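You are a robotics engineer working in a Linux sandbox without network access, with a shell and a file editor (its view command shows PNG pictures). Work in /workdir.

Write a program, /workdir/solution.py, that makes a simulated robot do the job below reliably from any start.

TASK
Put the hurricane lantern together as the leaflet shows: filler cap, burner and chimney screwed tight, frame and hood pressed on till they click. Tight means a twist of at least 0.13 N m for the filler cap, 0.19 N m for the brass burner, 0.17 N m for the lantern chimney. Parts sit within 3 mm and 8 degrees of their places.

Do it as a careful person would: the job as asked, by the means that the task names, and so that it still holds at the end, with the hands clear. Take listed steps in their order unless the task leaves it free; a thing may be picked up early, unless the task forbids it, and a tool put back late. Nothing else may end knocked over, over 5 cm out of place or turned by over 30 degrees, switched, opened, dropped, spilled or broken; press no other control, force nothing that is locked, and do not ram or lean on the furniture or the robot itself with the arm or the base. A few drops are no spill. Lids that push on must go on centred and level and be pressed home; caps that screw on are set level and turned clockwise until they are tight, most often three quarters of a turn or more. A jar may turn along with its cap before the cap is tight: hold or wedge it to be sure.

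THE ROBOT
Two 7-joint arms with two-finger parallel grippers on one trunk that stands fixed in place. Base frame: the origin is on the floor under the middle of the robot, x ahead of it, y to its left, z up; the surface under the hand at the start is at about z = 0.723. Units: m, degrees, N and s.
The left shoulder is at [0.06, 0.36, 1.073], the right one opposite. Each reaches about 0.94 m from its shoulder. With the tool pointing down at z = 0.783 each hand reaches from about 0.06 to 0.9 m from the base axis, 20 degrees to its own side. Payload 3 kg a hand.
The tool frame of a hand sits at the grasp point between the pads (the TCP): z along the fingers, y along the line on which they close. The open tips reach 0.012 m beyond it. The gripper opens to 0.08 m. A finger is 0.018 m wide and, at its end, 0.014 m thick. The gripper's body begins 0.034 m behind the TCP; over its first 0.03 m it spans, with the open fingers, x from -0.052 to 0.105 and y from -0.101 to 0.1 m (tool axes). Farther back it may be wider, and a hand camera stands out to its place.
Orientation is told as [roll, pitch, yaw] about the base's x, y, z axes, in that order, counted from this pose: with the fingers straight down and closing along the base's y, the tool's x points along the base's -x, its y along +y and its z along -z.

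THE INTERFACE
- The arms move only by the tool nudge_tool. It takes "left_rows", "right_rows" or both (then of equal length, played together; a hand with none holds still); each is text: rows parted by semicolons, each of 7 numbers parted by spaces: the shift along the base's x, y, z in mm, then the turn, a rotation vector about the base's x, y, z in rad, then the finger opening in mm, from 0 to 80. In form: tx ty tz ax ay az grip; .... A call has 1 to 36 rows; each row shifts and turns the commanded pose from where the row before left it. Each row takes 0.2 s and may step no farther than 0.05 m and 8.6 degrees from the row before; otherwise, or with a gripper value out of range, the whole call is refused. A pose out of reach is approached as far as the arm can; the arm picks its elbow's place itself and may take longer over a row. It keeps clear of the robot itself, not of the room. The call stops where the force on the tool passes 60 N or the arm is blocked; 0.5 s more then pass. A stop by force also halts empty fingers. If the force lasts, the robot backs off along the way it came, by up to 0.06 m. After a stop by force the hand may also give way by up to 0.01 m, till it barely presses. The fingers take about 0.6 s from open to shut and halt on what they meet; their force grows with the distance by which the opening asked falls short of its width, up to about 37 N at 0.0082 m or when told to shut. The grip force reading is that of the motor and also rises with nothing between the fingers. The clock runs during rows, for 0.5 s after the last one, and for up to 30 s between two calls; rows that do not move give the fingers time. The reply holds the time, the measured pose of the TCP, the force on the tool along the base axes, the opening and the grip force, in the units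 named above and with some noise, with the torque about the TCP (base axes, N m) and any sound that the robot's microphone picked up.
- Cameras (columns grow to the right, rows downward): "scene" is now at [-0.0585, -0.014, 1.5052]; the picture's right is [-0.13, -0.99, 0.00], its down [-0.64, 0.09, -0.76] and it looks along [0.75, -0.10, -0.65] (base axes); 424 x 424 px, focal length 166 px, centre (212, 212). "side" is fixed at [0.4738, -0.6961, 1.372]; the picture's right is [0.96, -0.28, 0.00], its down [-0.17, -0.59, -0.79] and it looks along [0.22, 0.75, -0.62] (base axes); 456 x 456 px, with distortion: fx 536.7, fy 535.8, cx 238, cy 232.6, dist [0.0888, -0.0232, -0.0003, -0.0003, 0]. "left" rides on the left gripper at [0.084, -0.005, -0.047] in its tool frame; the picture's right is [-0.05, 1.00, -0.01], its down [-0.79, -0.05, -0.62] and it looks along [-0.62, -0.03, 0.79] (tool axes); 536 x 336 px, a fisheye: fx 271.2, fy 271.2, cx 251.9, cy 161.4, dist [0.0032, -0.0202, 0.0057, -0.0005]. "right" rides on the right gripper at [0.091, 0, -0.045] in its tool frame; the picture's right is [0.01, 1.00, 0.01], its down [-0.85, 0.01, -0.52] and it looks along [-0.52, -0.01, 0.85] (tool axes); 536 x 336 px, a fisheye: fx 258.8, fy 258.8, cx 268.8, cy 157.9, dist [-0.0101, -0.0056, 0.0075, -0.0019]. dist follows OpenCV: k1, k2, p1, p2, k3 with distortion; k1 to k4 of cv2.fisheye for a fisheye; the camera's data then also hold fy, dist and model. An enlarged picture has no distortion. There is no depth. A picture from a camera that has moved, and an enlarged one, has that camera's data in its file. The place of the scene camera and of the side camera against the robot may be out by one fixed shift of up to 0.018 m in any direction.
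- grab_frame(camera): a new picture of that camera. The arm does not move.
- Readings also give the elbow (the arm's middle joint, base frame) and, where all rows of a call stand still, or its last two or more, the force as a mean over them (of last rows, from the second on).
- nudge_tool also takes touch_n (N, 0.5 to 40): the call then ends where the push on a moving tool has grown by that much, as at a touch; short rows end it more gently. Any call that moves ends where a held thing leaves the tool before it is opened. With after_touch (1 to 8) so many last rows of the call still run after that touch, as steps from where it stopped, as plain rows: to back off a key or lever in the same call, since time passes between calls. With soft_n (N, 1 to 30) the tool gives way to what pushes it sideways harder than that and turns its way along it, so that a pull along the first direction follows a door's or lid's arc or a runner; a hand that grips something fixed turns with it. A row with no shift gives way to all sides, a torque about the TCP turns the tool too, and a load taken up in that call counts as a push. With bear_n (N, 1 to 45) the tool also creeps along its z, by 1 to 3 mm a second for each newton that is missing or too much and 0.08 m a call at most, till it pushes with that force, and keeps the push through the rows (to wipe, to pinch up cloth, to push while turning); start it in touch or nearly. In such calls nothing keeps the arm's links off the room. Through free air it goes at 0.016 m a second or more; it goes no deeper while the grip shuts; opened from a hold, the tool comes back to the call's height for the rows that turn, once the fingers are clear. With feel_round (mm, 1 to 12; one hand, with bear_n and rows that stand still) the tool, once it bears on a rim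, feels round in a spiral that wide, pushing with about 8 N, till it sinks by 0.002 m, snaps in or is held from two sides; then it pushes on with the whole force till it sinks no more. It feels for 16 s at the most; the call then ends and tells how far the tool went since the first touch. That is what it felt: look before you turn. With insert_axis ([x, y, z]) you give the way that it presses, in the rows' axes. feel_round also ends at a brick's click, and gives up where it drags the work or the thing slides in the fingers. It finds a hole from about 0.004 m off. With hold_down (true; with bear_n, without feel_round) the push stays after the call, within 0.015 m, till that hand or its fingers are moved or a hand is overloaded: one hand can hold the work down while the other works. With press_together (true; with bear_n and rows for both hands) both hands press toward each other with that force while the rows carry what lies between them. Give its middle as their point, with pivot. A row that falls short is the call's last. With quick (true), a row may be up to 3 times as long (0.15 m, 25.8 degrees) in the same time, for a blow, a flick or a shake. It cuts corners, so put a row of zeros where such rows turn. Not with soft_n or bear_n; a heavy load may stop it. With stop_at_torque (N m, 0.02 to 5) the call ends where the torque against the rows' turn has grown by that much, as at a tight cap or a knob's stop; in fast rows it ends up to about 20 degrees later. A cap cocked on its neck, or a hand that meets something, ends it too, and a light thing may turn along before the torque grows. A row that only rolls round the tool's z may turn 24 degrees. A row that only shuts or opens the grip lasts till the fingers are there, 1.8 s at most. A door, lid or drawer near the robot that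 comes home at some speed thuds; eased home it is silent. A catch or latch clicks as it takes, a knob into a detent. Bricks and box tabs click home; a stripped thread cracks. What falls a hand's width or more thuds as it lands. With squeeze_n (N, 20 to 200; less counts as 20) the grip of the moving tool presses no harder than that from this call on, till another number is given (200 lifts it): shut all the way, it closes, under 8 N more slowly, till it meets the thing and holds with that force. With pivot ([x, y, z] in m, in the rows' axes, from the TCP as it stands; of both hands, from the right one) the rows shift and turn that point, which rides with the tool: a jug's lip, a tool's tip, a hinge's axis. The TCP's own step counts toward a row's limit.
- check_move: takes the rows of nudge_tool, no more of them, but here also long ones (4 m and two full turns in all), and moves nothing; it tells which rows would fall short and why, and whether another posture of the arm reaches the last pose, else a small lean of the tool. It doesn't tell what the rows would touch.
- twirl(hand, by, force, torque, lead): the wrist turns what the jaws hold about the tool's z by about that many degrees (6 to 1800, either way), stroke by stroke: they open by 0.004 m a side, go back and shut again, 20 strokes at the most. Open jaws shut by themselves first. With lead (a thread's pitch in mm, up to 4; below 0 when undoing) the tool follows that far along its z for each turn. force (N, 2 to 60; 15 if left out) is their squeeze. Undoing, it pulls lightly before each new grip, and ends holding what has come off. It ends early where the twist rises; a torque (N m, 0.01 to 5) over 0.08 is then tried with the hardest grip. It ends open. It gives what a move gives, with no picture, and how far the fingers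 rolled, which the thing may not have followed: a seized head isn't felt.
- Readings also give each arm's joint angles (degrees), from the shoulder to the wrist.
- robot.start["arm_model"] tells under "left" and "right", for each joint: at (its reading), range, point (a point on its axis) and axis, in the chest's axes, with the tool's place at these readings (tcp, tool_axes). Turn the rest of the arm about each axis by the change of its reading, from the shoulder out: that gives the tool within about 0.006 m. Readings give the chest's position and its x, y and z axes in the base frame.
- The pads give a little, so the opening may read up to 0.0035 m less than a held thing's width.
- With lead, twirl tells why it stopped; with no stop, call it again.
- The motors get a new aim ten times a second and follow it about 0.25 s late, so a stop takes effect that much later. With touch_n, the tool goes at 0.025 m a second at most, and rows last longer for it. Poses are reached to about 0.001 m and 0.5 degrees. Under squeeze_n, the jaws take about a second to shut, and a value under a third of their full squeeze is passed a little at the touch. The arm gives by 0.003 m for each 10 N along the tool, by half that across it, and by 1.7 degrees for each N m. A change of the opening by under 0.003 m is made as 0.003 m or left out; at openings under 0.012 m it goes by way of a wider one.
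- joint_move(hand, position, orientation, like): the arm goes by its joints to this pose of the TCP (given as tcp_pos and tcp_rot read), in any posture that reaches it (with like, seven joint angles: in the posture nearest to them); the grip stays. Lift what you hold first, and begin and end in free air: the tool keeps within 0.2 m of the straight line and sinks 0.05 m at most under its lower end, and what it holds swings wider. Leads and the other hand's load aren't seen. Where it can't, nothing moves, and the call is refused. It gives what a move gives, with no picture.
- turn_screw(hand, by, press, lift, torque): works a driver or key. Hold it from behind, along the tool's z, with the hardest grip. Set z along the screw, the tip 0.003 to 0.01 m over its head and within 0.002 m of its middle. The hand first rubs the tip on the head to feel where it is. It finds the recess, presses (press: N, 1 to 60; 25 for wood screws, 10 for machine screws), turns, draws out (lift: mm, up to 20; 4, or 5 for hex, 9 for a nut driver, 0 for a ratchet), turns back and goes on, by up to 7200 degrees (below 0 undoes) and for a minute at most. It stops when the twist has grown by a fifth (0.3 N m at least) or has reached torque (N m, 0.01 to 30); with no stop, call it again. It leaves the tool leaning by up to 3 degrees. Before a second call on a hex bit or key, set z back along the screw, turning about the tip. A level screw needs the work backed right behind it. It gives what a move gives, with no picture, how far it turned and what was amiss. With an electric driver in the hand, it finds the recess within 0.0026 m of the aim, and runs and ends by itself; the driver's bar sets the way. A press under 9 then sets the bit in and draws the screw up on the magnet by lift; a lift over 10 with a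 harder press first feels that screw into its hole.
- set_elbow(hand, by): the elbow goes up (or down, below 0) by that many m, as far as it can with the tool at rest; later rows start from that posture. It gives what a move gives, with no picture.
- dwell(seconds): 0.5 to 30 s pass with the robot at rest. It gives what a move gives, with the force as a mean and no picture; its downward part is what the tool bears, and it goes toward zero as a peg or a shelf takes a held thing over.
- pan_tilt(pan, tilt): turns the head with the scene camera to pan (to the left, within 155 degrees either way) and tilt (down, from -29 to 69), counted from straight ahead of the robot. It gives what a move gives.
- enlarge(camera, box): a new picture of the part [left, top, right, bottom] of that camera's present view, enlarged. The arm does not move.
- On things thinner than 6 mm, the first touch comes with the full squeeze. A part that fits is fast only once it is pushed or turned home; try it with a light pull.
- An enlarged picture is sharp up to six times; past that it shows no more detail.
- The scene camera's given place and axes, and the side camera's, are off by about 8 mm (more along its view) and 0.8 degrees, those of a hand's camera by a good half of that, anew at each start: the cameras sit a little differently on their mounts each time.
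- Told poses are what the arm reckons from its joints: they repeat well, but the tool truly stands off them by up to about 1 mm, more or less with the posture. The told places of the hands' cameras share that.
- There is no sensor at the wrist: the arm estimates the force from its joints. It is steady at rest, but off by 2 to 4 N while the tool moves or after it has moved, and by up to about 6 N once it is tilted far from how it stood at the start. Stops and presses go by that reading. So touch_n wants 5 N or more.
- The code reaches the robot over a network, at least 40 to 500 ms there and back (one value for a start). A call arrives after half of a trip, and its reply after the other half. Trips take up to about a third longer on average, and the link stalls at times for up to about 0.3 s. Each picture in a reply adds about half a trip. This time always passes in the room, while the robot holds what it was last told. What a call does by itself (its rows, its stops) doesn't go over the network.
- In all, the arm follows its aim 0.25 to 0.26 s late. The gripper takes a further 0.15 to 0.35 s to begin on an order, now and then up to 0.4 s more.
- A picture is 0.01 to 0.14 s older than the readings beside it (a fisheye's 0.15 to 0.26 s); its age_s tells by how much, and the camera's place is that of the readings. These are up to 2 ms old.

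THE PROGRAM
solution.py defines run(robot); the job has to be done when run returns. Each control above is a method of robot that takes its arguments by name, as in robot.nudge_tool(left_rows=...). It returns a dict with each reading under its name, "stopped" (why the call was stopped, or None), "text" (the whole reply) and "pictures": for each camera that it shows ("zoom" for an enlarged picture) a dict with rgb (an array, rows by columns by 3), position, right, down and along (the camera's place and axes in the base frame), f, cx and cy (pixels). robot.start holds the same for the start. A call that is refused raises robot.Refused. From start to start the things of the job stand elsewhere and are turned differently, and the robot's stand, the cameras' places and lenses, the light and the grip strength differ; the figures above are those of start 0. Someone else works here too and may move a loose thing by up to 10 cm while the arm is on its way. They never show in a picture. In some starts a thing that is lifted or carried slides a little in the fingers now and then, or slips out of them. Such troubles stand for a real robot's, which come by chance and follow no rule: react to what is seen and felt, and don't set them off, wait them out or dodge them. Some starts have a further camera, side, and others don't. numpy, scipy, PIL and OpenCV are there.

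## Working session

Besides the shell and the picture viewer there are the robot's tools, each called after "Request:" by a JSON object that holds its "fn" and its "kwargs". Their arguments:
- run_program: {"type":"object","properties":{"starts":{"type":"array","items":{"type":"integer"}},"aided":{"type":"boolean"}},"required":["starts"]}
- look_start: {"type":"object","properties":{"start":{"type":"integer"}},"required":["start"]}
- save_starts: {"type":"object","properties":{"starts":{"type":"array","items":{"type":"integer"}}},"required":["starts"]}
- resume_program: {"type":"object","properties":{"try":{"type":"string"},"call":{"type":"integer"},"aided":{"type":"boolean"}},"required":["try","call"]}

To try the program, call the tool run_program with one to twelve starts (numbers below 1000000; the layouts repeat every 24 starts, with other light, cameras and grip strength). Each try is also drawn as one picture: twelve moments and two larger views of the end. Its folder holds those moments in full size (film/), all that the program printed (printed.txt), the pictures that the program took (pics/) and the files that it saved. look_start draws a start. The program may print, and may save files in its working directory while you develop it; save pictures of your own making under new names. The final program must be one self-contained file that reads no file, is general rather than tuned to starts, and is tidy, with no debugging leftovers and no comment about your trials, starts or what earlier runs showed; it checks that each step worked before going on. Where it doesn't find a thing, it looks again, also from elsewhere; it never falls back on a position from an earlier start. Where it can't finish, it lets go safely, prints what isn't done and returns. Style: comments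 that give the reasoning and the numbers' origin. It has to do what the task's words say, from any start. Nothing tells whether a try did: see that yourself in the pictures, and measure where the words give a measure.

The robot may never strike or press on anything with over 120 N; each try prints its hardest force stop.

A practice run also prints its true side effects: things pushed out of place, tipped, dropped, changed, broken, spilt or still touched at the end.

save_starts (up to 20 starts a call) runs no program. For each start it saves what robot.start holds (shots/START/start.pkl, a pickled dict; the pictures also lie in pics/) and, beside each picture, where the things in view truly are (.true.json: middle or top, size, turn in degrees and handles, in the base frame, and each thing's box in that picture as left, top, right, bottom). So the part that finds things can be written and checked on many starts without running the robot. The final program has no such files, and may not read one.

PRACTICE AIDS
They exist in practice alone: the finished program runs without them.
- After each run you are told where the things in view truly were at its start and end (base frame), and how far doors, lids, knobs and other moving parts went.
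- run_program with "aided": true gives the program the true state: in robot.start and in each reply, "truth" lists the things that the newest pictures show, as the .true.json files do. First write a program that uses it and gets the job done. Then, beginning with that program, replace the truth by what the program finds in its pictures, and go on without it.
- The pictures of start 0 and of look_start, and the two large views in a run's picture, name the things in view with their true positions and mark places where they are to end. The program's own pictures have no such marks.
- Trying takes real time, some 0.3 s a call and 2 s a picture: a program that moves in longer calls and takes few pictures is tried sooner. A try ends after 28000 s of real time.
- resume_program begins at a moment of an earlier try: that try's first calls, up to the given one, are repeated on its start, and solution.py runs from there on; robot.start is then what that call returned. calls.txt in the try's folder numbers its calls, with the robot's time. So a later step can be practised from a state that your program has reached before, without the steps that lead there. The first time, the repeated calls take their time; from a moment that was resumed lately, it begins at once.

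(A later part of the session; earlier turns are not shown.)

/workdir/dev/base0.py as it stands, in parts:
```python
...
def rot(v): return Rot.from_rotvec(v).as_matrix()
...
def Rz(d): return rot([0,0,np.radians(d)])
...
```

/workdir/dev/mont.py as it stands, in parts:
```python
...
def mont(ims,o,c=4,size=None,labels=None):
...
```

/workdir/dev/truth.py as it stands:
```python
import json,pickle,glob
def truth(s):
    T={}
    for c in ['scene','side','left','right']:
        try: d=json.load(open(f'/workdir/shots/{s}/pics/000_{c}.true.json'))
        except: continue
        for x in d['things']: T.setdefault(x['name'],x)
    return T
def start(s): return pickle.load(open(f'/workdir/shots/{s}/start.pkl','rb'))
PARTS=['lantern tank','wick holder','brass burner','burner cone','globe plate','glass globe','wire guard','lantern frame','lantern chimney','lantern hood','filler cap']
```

View /workdir/view/a.png

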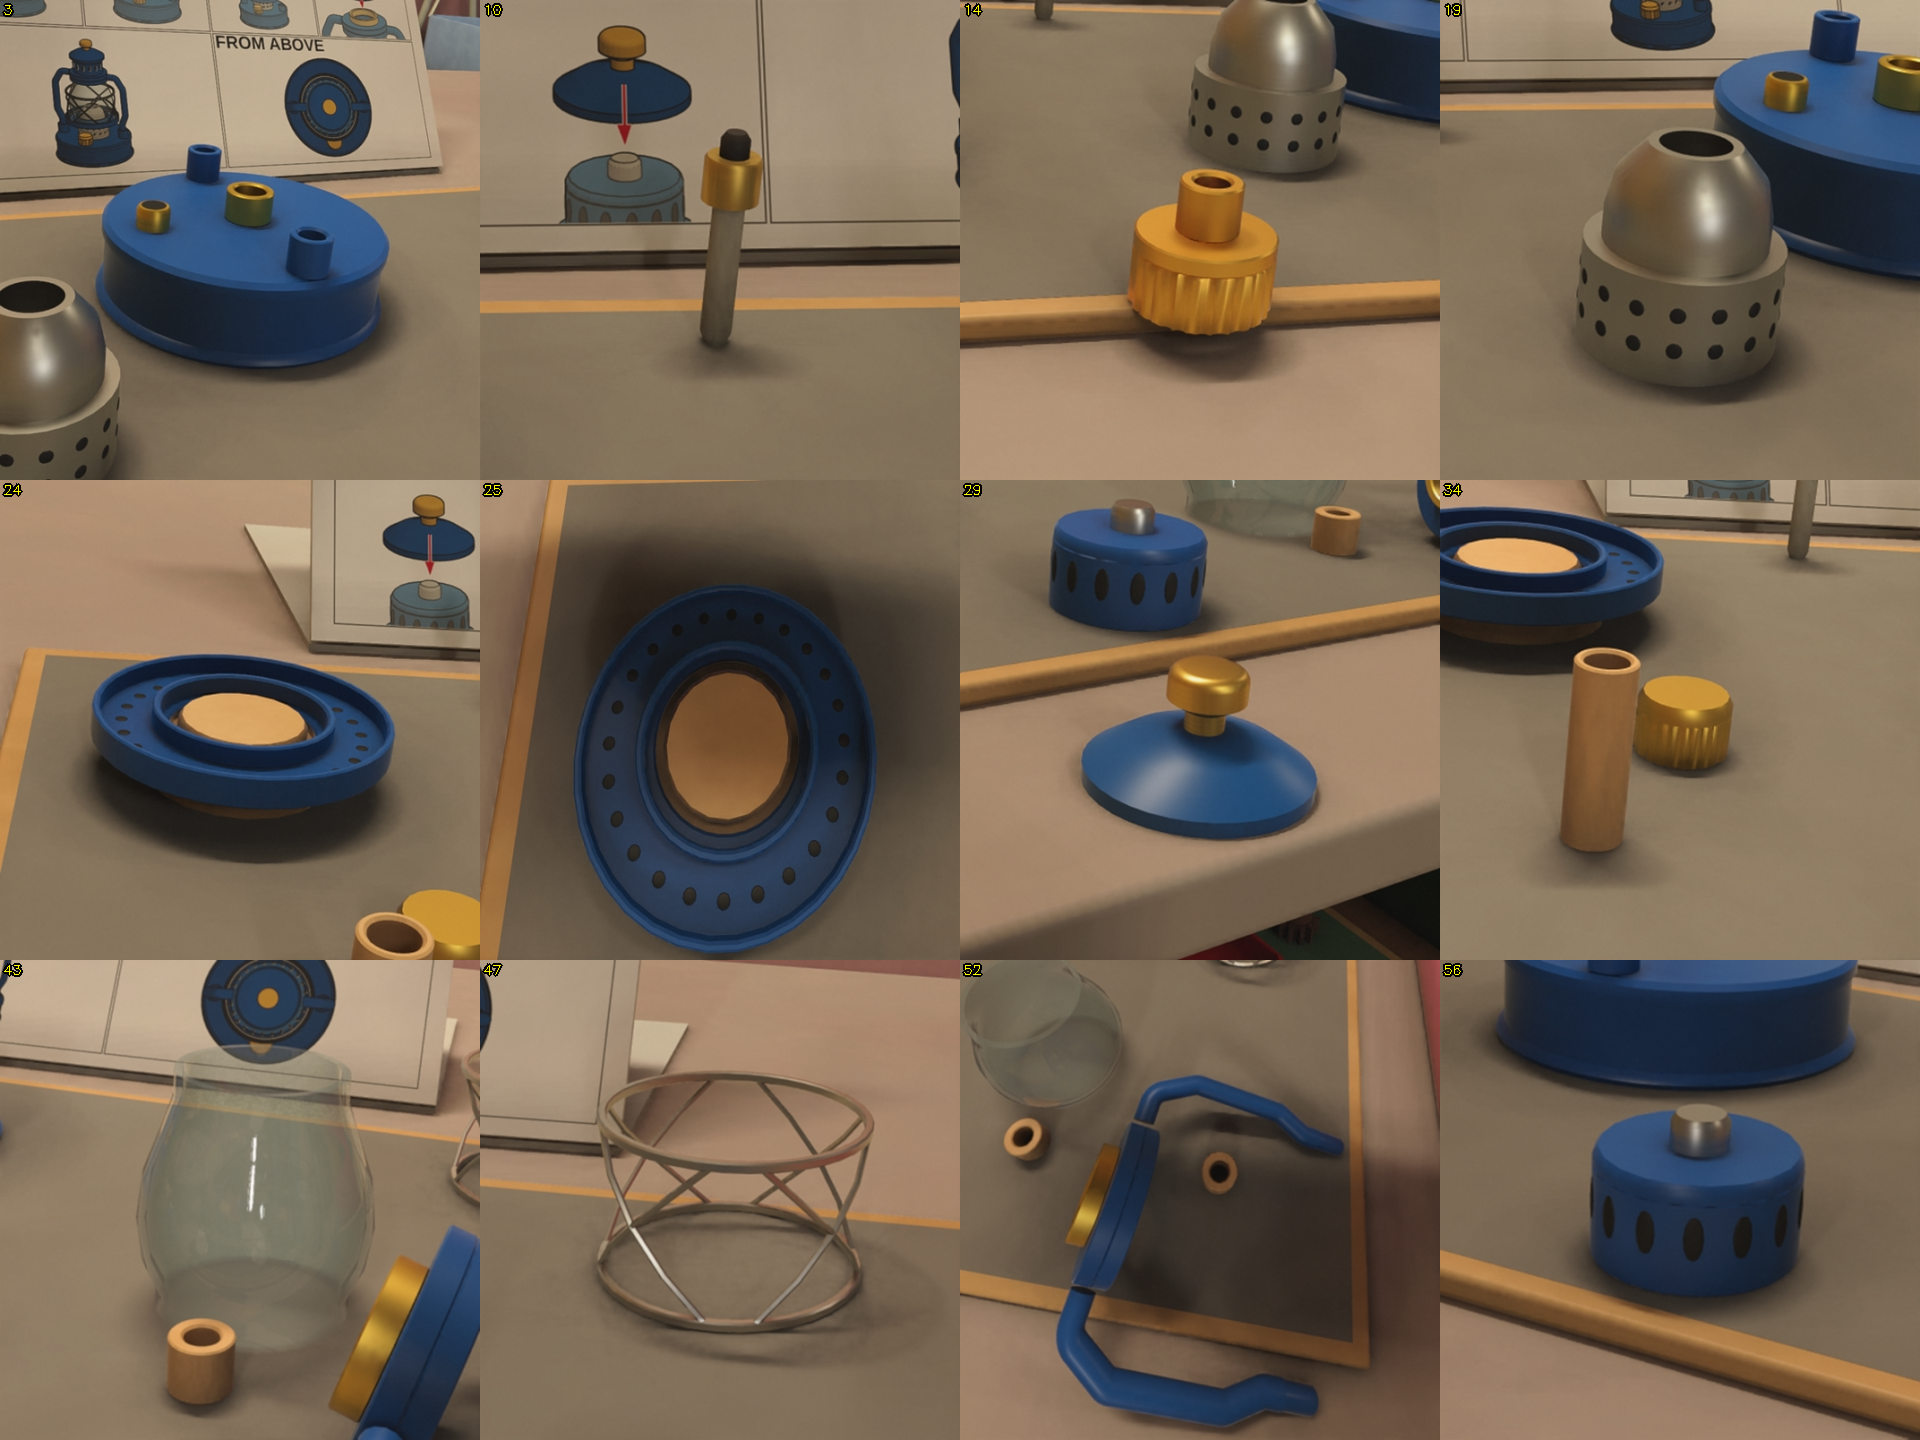

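```bash
cd /workdir/dev; cat > c1.py <<'E'
from base0 import *; from mont import *
from scipy.optimize import least_squares
np.set_printoptions(precision=2,suppress=True)
S=pickle.load(open('/workdir/runs/006_start20/shots.pkl','rb'))
def cam(s,cal):
    R=np.c_[s['right'],s['down'],s['along']]; return s['position']*1000+R@cal[:3],R@rot(cal[3:]/1000)
def proj(s,cal,P):
    C,R=cam(s,cal); q=(P-C)@R; return np.array([s['cx'],s['cy']])+s['f']*q[...,:2]/q[...,2:]
if __name__=='__main__':
    obs=[]
    for i,s in enumerate(S):
        if 'tank' not in s['tag']: continue
        im=s['rgb'].astype(float); m=((im.max(2)<62)&(im[...,2]-im[...,0]<22)).astype('uint8')
        m=cv2.morphologyEx(m,cv2.MORPH_OPEN,np.ones((5,5)))
        n,l,st,ce=cv2.connectedComponentsWithStats(m); C,R=cam(s,np.zeros(6)); o=[]
        for k in range(1,n):
            if 100<st[k,4]<4000:
                d=R@np.r_[(ce[k]-[s['cx'],s['cy']])/s['f'],1]; P=C+d*(772-C[2])/d[2]-[784,91,727]
                if np.hypot(*P[:2])<58: o.append(np.round(Rz(172)@P)[:2].tolist())
        print(i,o)
    I=[i for i,s in enumerate(S) if 'tank' in s['tag']]
    mont([S[i]['rgb'] for i in I],'a.png',4,size=400,labels=I)
E
python3 c1.py
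```

```text
0 [[50.0, -0.0], [9.0, -39.0], [2.0, -40.0], [11.0, -5.0], [2.0, -0.0], [-46.0, 1.0]]
1 [[50.0, 1.0], [17.0, 1.0], [2.0, 1.0]]
2 [[10.0, -48.0], [3.0, -43.0], [51.0, -0.0], [9.0, -12.0], [3.0, -1.0], [-45.0, -0.0]]
3 [[29.0, -17.0], [14.0, -44.0], [10.0, 1.0]]
4 [[48.0, 1.0], [8.0, 8.0], [0.0, 2.0], [5.0, -31.0], [0.0, -38.0], [-48.0, 2.0]]
5 [[-0.0, -13.0], [1.0, -2.0], [-48.0, -2.0], [51.0, -1.0]]
6 [[42.0, -7.0], [50.0, 0.0], [12.0, -47.0], [4.0, -41.0], [13.0, -6.0], [3.0, -0.0]]
7 [[51.0, 1.0], [20.0, -40.0], [19.0, -9.0], [8.0, -41.0], [4.0, -1.0]]
36 [[45.0, 0.0], [4.0, 12.0], [-3.0, 2.0], [3.0, -26.0], [-2.0, -36.0]]
37 [[48.0, 4.0], [12.0, -34.0], [13.0, 2.0], [1.0, 5.0]]
38 [[21.0, 19.0], [24.0, 9.0], [1.0, 3.0]]
39 [[49.0, 3.0], [17.0, 16.0], [21.0, 7.0], [4.0, 6.0]]
```

View /workdir/view/a.png

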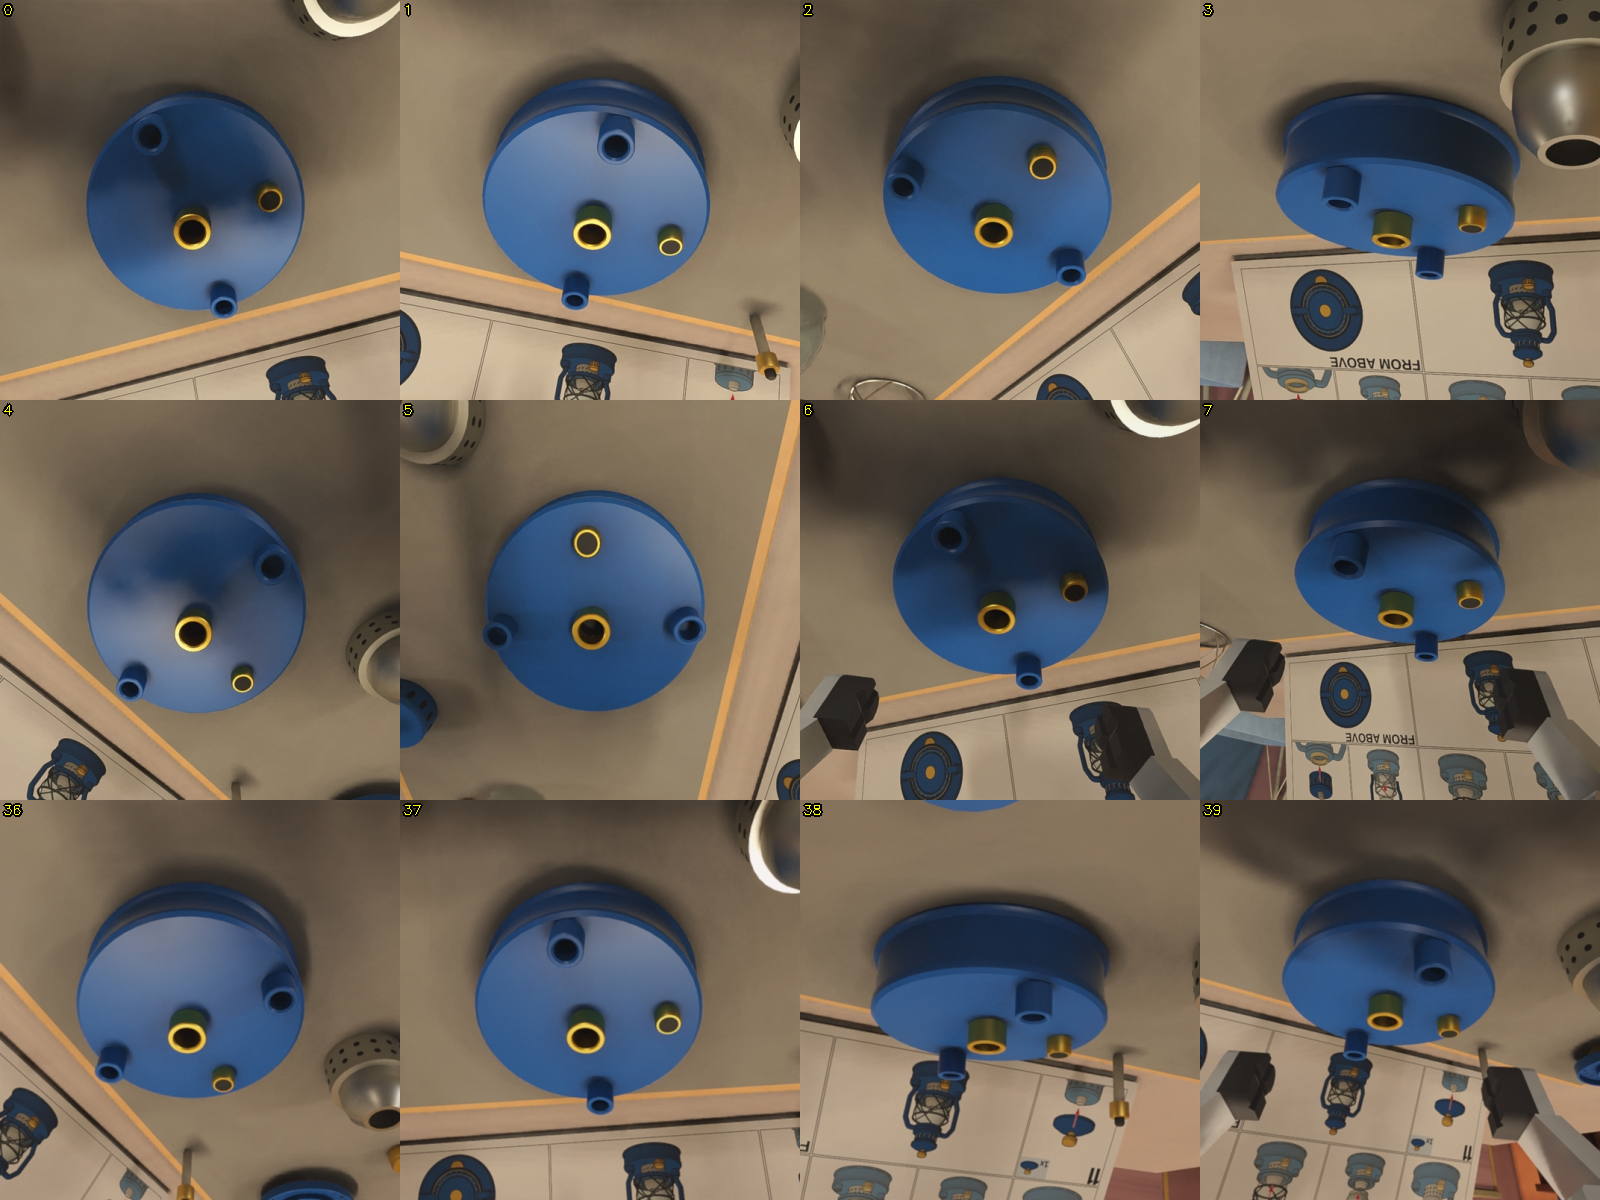

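```bash
cd /workdir/dev; cat > c2.py <<'E'
from c1 import *
O={0:[(150,136),(224,306),(192,231),(270,199)],1:[(616,146),(575,300),(592,234),(671,246)],2:[(903,186),(1071,274),(994,231),(1043,167)],3:[(1339,201),(1430,273),(1391,240),(1471,226)],
4:[(273,567),(129,688),(193,633),(243,683)],5:[(689,629),(497,636),(591,631),(587,543)],6:[(949,537),(1029,680),(996,619),(1074,590)],7:[(1347,566),(1426,653),(1395,618),(1471,600)],
36:[(281,1000),(108,1072),(187,1037),(223,1084)],37:[(565,949),(600,1104),(585,1038),(668,1024)],38:[(1033,1016),(951,1075),(986,1047),(1058,1054)],39:[(1434,970),(1355,1054),(1385,1021),(1450,1032)]}
def res(x):
    M=np.array([[x[16],0,0],[-x[16],0,0],[0,0,x[17]],[x[20],x[18],x[19]]]); P=M@Rz(x[15]).T+x[12:15]; r=[]
    for i,o in O.items():
        r.append((proj(S[i],x[:6] if i<30 else x[6:12],P)-(np.array(o)%400)*536/400).ravel())
    return np.concatenate(r+[x[:12]/np.tile([3,3,3,6,6,6],2)])
x=np.r_[np.zeros(12),784,91,774,-172,48,-2,-38,-5,0]
r=least_squares(res,x); print(r.x,np.std(r.fun)); cal={'left':r.x[:6],'right':r.x[6:12]}; pickle.dump(cal,open('cal20.pkl','wb'))
from truth import *
T=truth(20)
def rect(i,W,H,k):
    s=S[i]; t=T[s['tag']]; c=np.r_[t['centre'][:2],t['foot_top_z'][0]]*1000; C,R=cam(s,cal[s['cam']])
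    d=c-C; e=np.array([d[1],-d[0],0]); e/=np.linalg.norm(e)
    u,v=np.meshgrid(np.arange(-W*k,W*k)/k,np.arange(H*k,-8*k,-1)/k)
    uv=proj(s,cal[s['cam']],c+u[...,None]*e+v[...,None]*[0,0,1]).astype('float32')-.5
    im=cv2.remap(s['rgb'],uv[...,0],uv[...,1],cv2.INTER_CUBIC); im=(255*(im/255)**.7).astype('uint8')
    for a in range(-100,101,5):
        for b in range(0,H,5):
            cv2.circle(im,((a+W)*k,(H-b)*k),2 if a%10==0 and b%10==0 else 1,(255,0,0) if a==0 or b==0 else (255,255,255),-1)
    return im
mont([rect(3,66,58,4),rect(10,33,58,8),rect(14,22,36,12),rect(19,33,58,8),rect(24,44,30,6),rect(29,33,40,8),rect(34,16,24,16),rect(43,44,80,6),rect(56,26,40,10)],'a.png',3)
E
python3 c2.py
```

```text
[   1.91   -0.04   31.07   91.53    3.97  -15.41    2.38   -3.05   44.68
   95.79   27.45  -34.8   780.49   89.76  745.31 -170.29   33.26    1.18
  -37.68   -6.14   -4.87] 32.1003545656545
```

View /workdir/view/a.png

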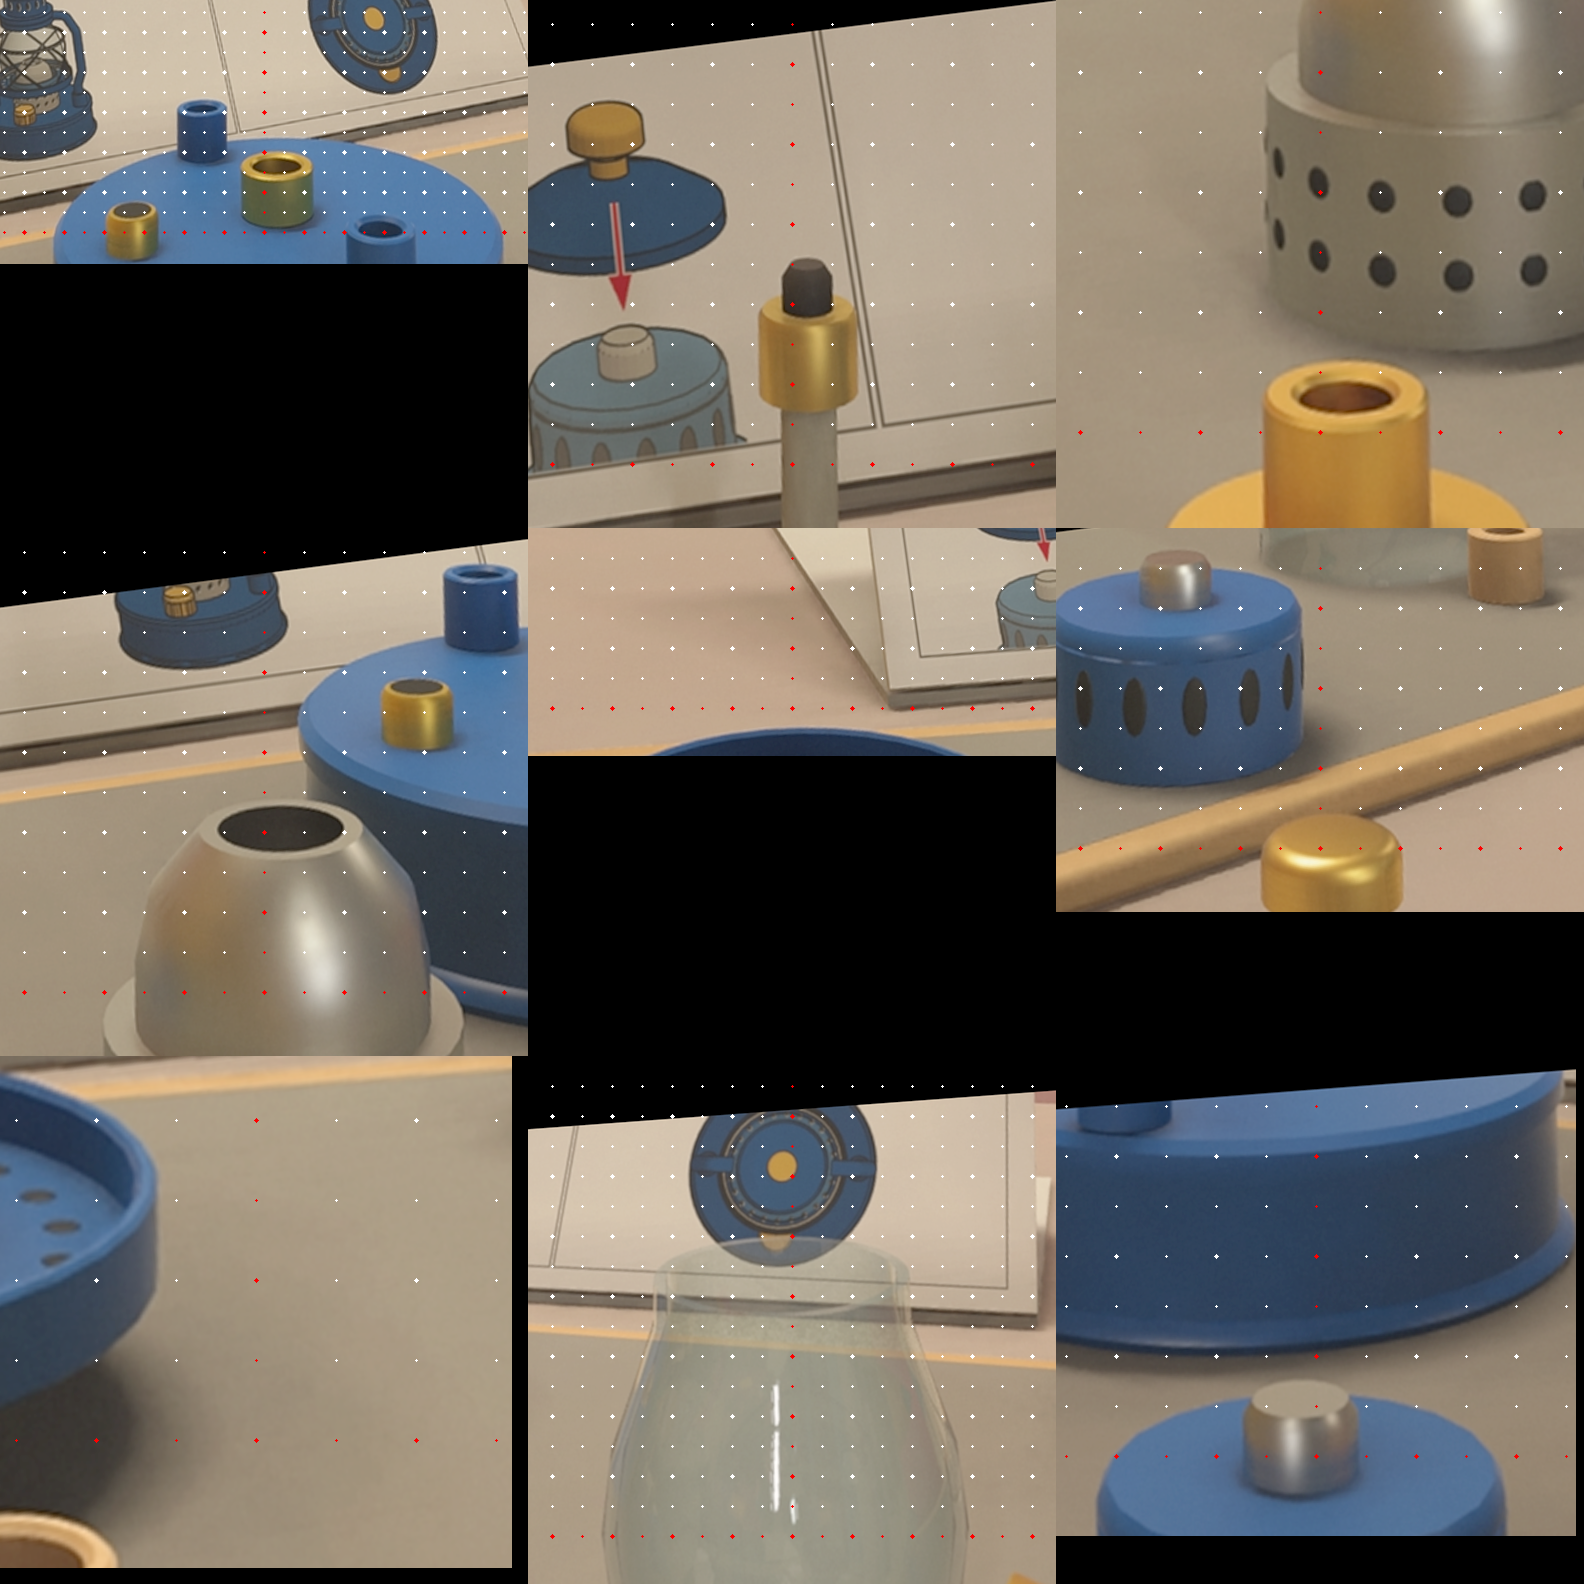

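```bash
cd /workdir/dev; sed -i 's/5:\[(689,629),(497,636)/5:[(497,636),(689,629)/' c2.py; python3 c2.py
```

```text
[  -0.63   -0.91   -1.29   -9.38   11.62   -6.1     2.2     0.95   -6.53
    6.1     9.16   -3.25  783.56   91.32  771.52 -171.9    49.08   -1.28
  -41.38   -4.8     0.04] 1.0721172148175457
```

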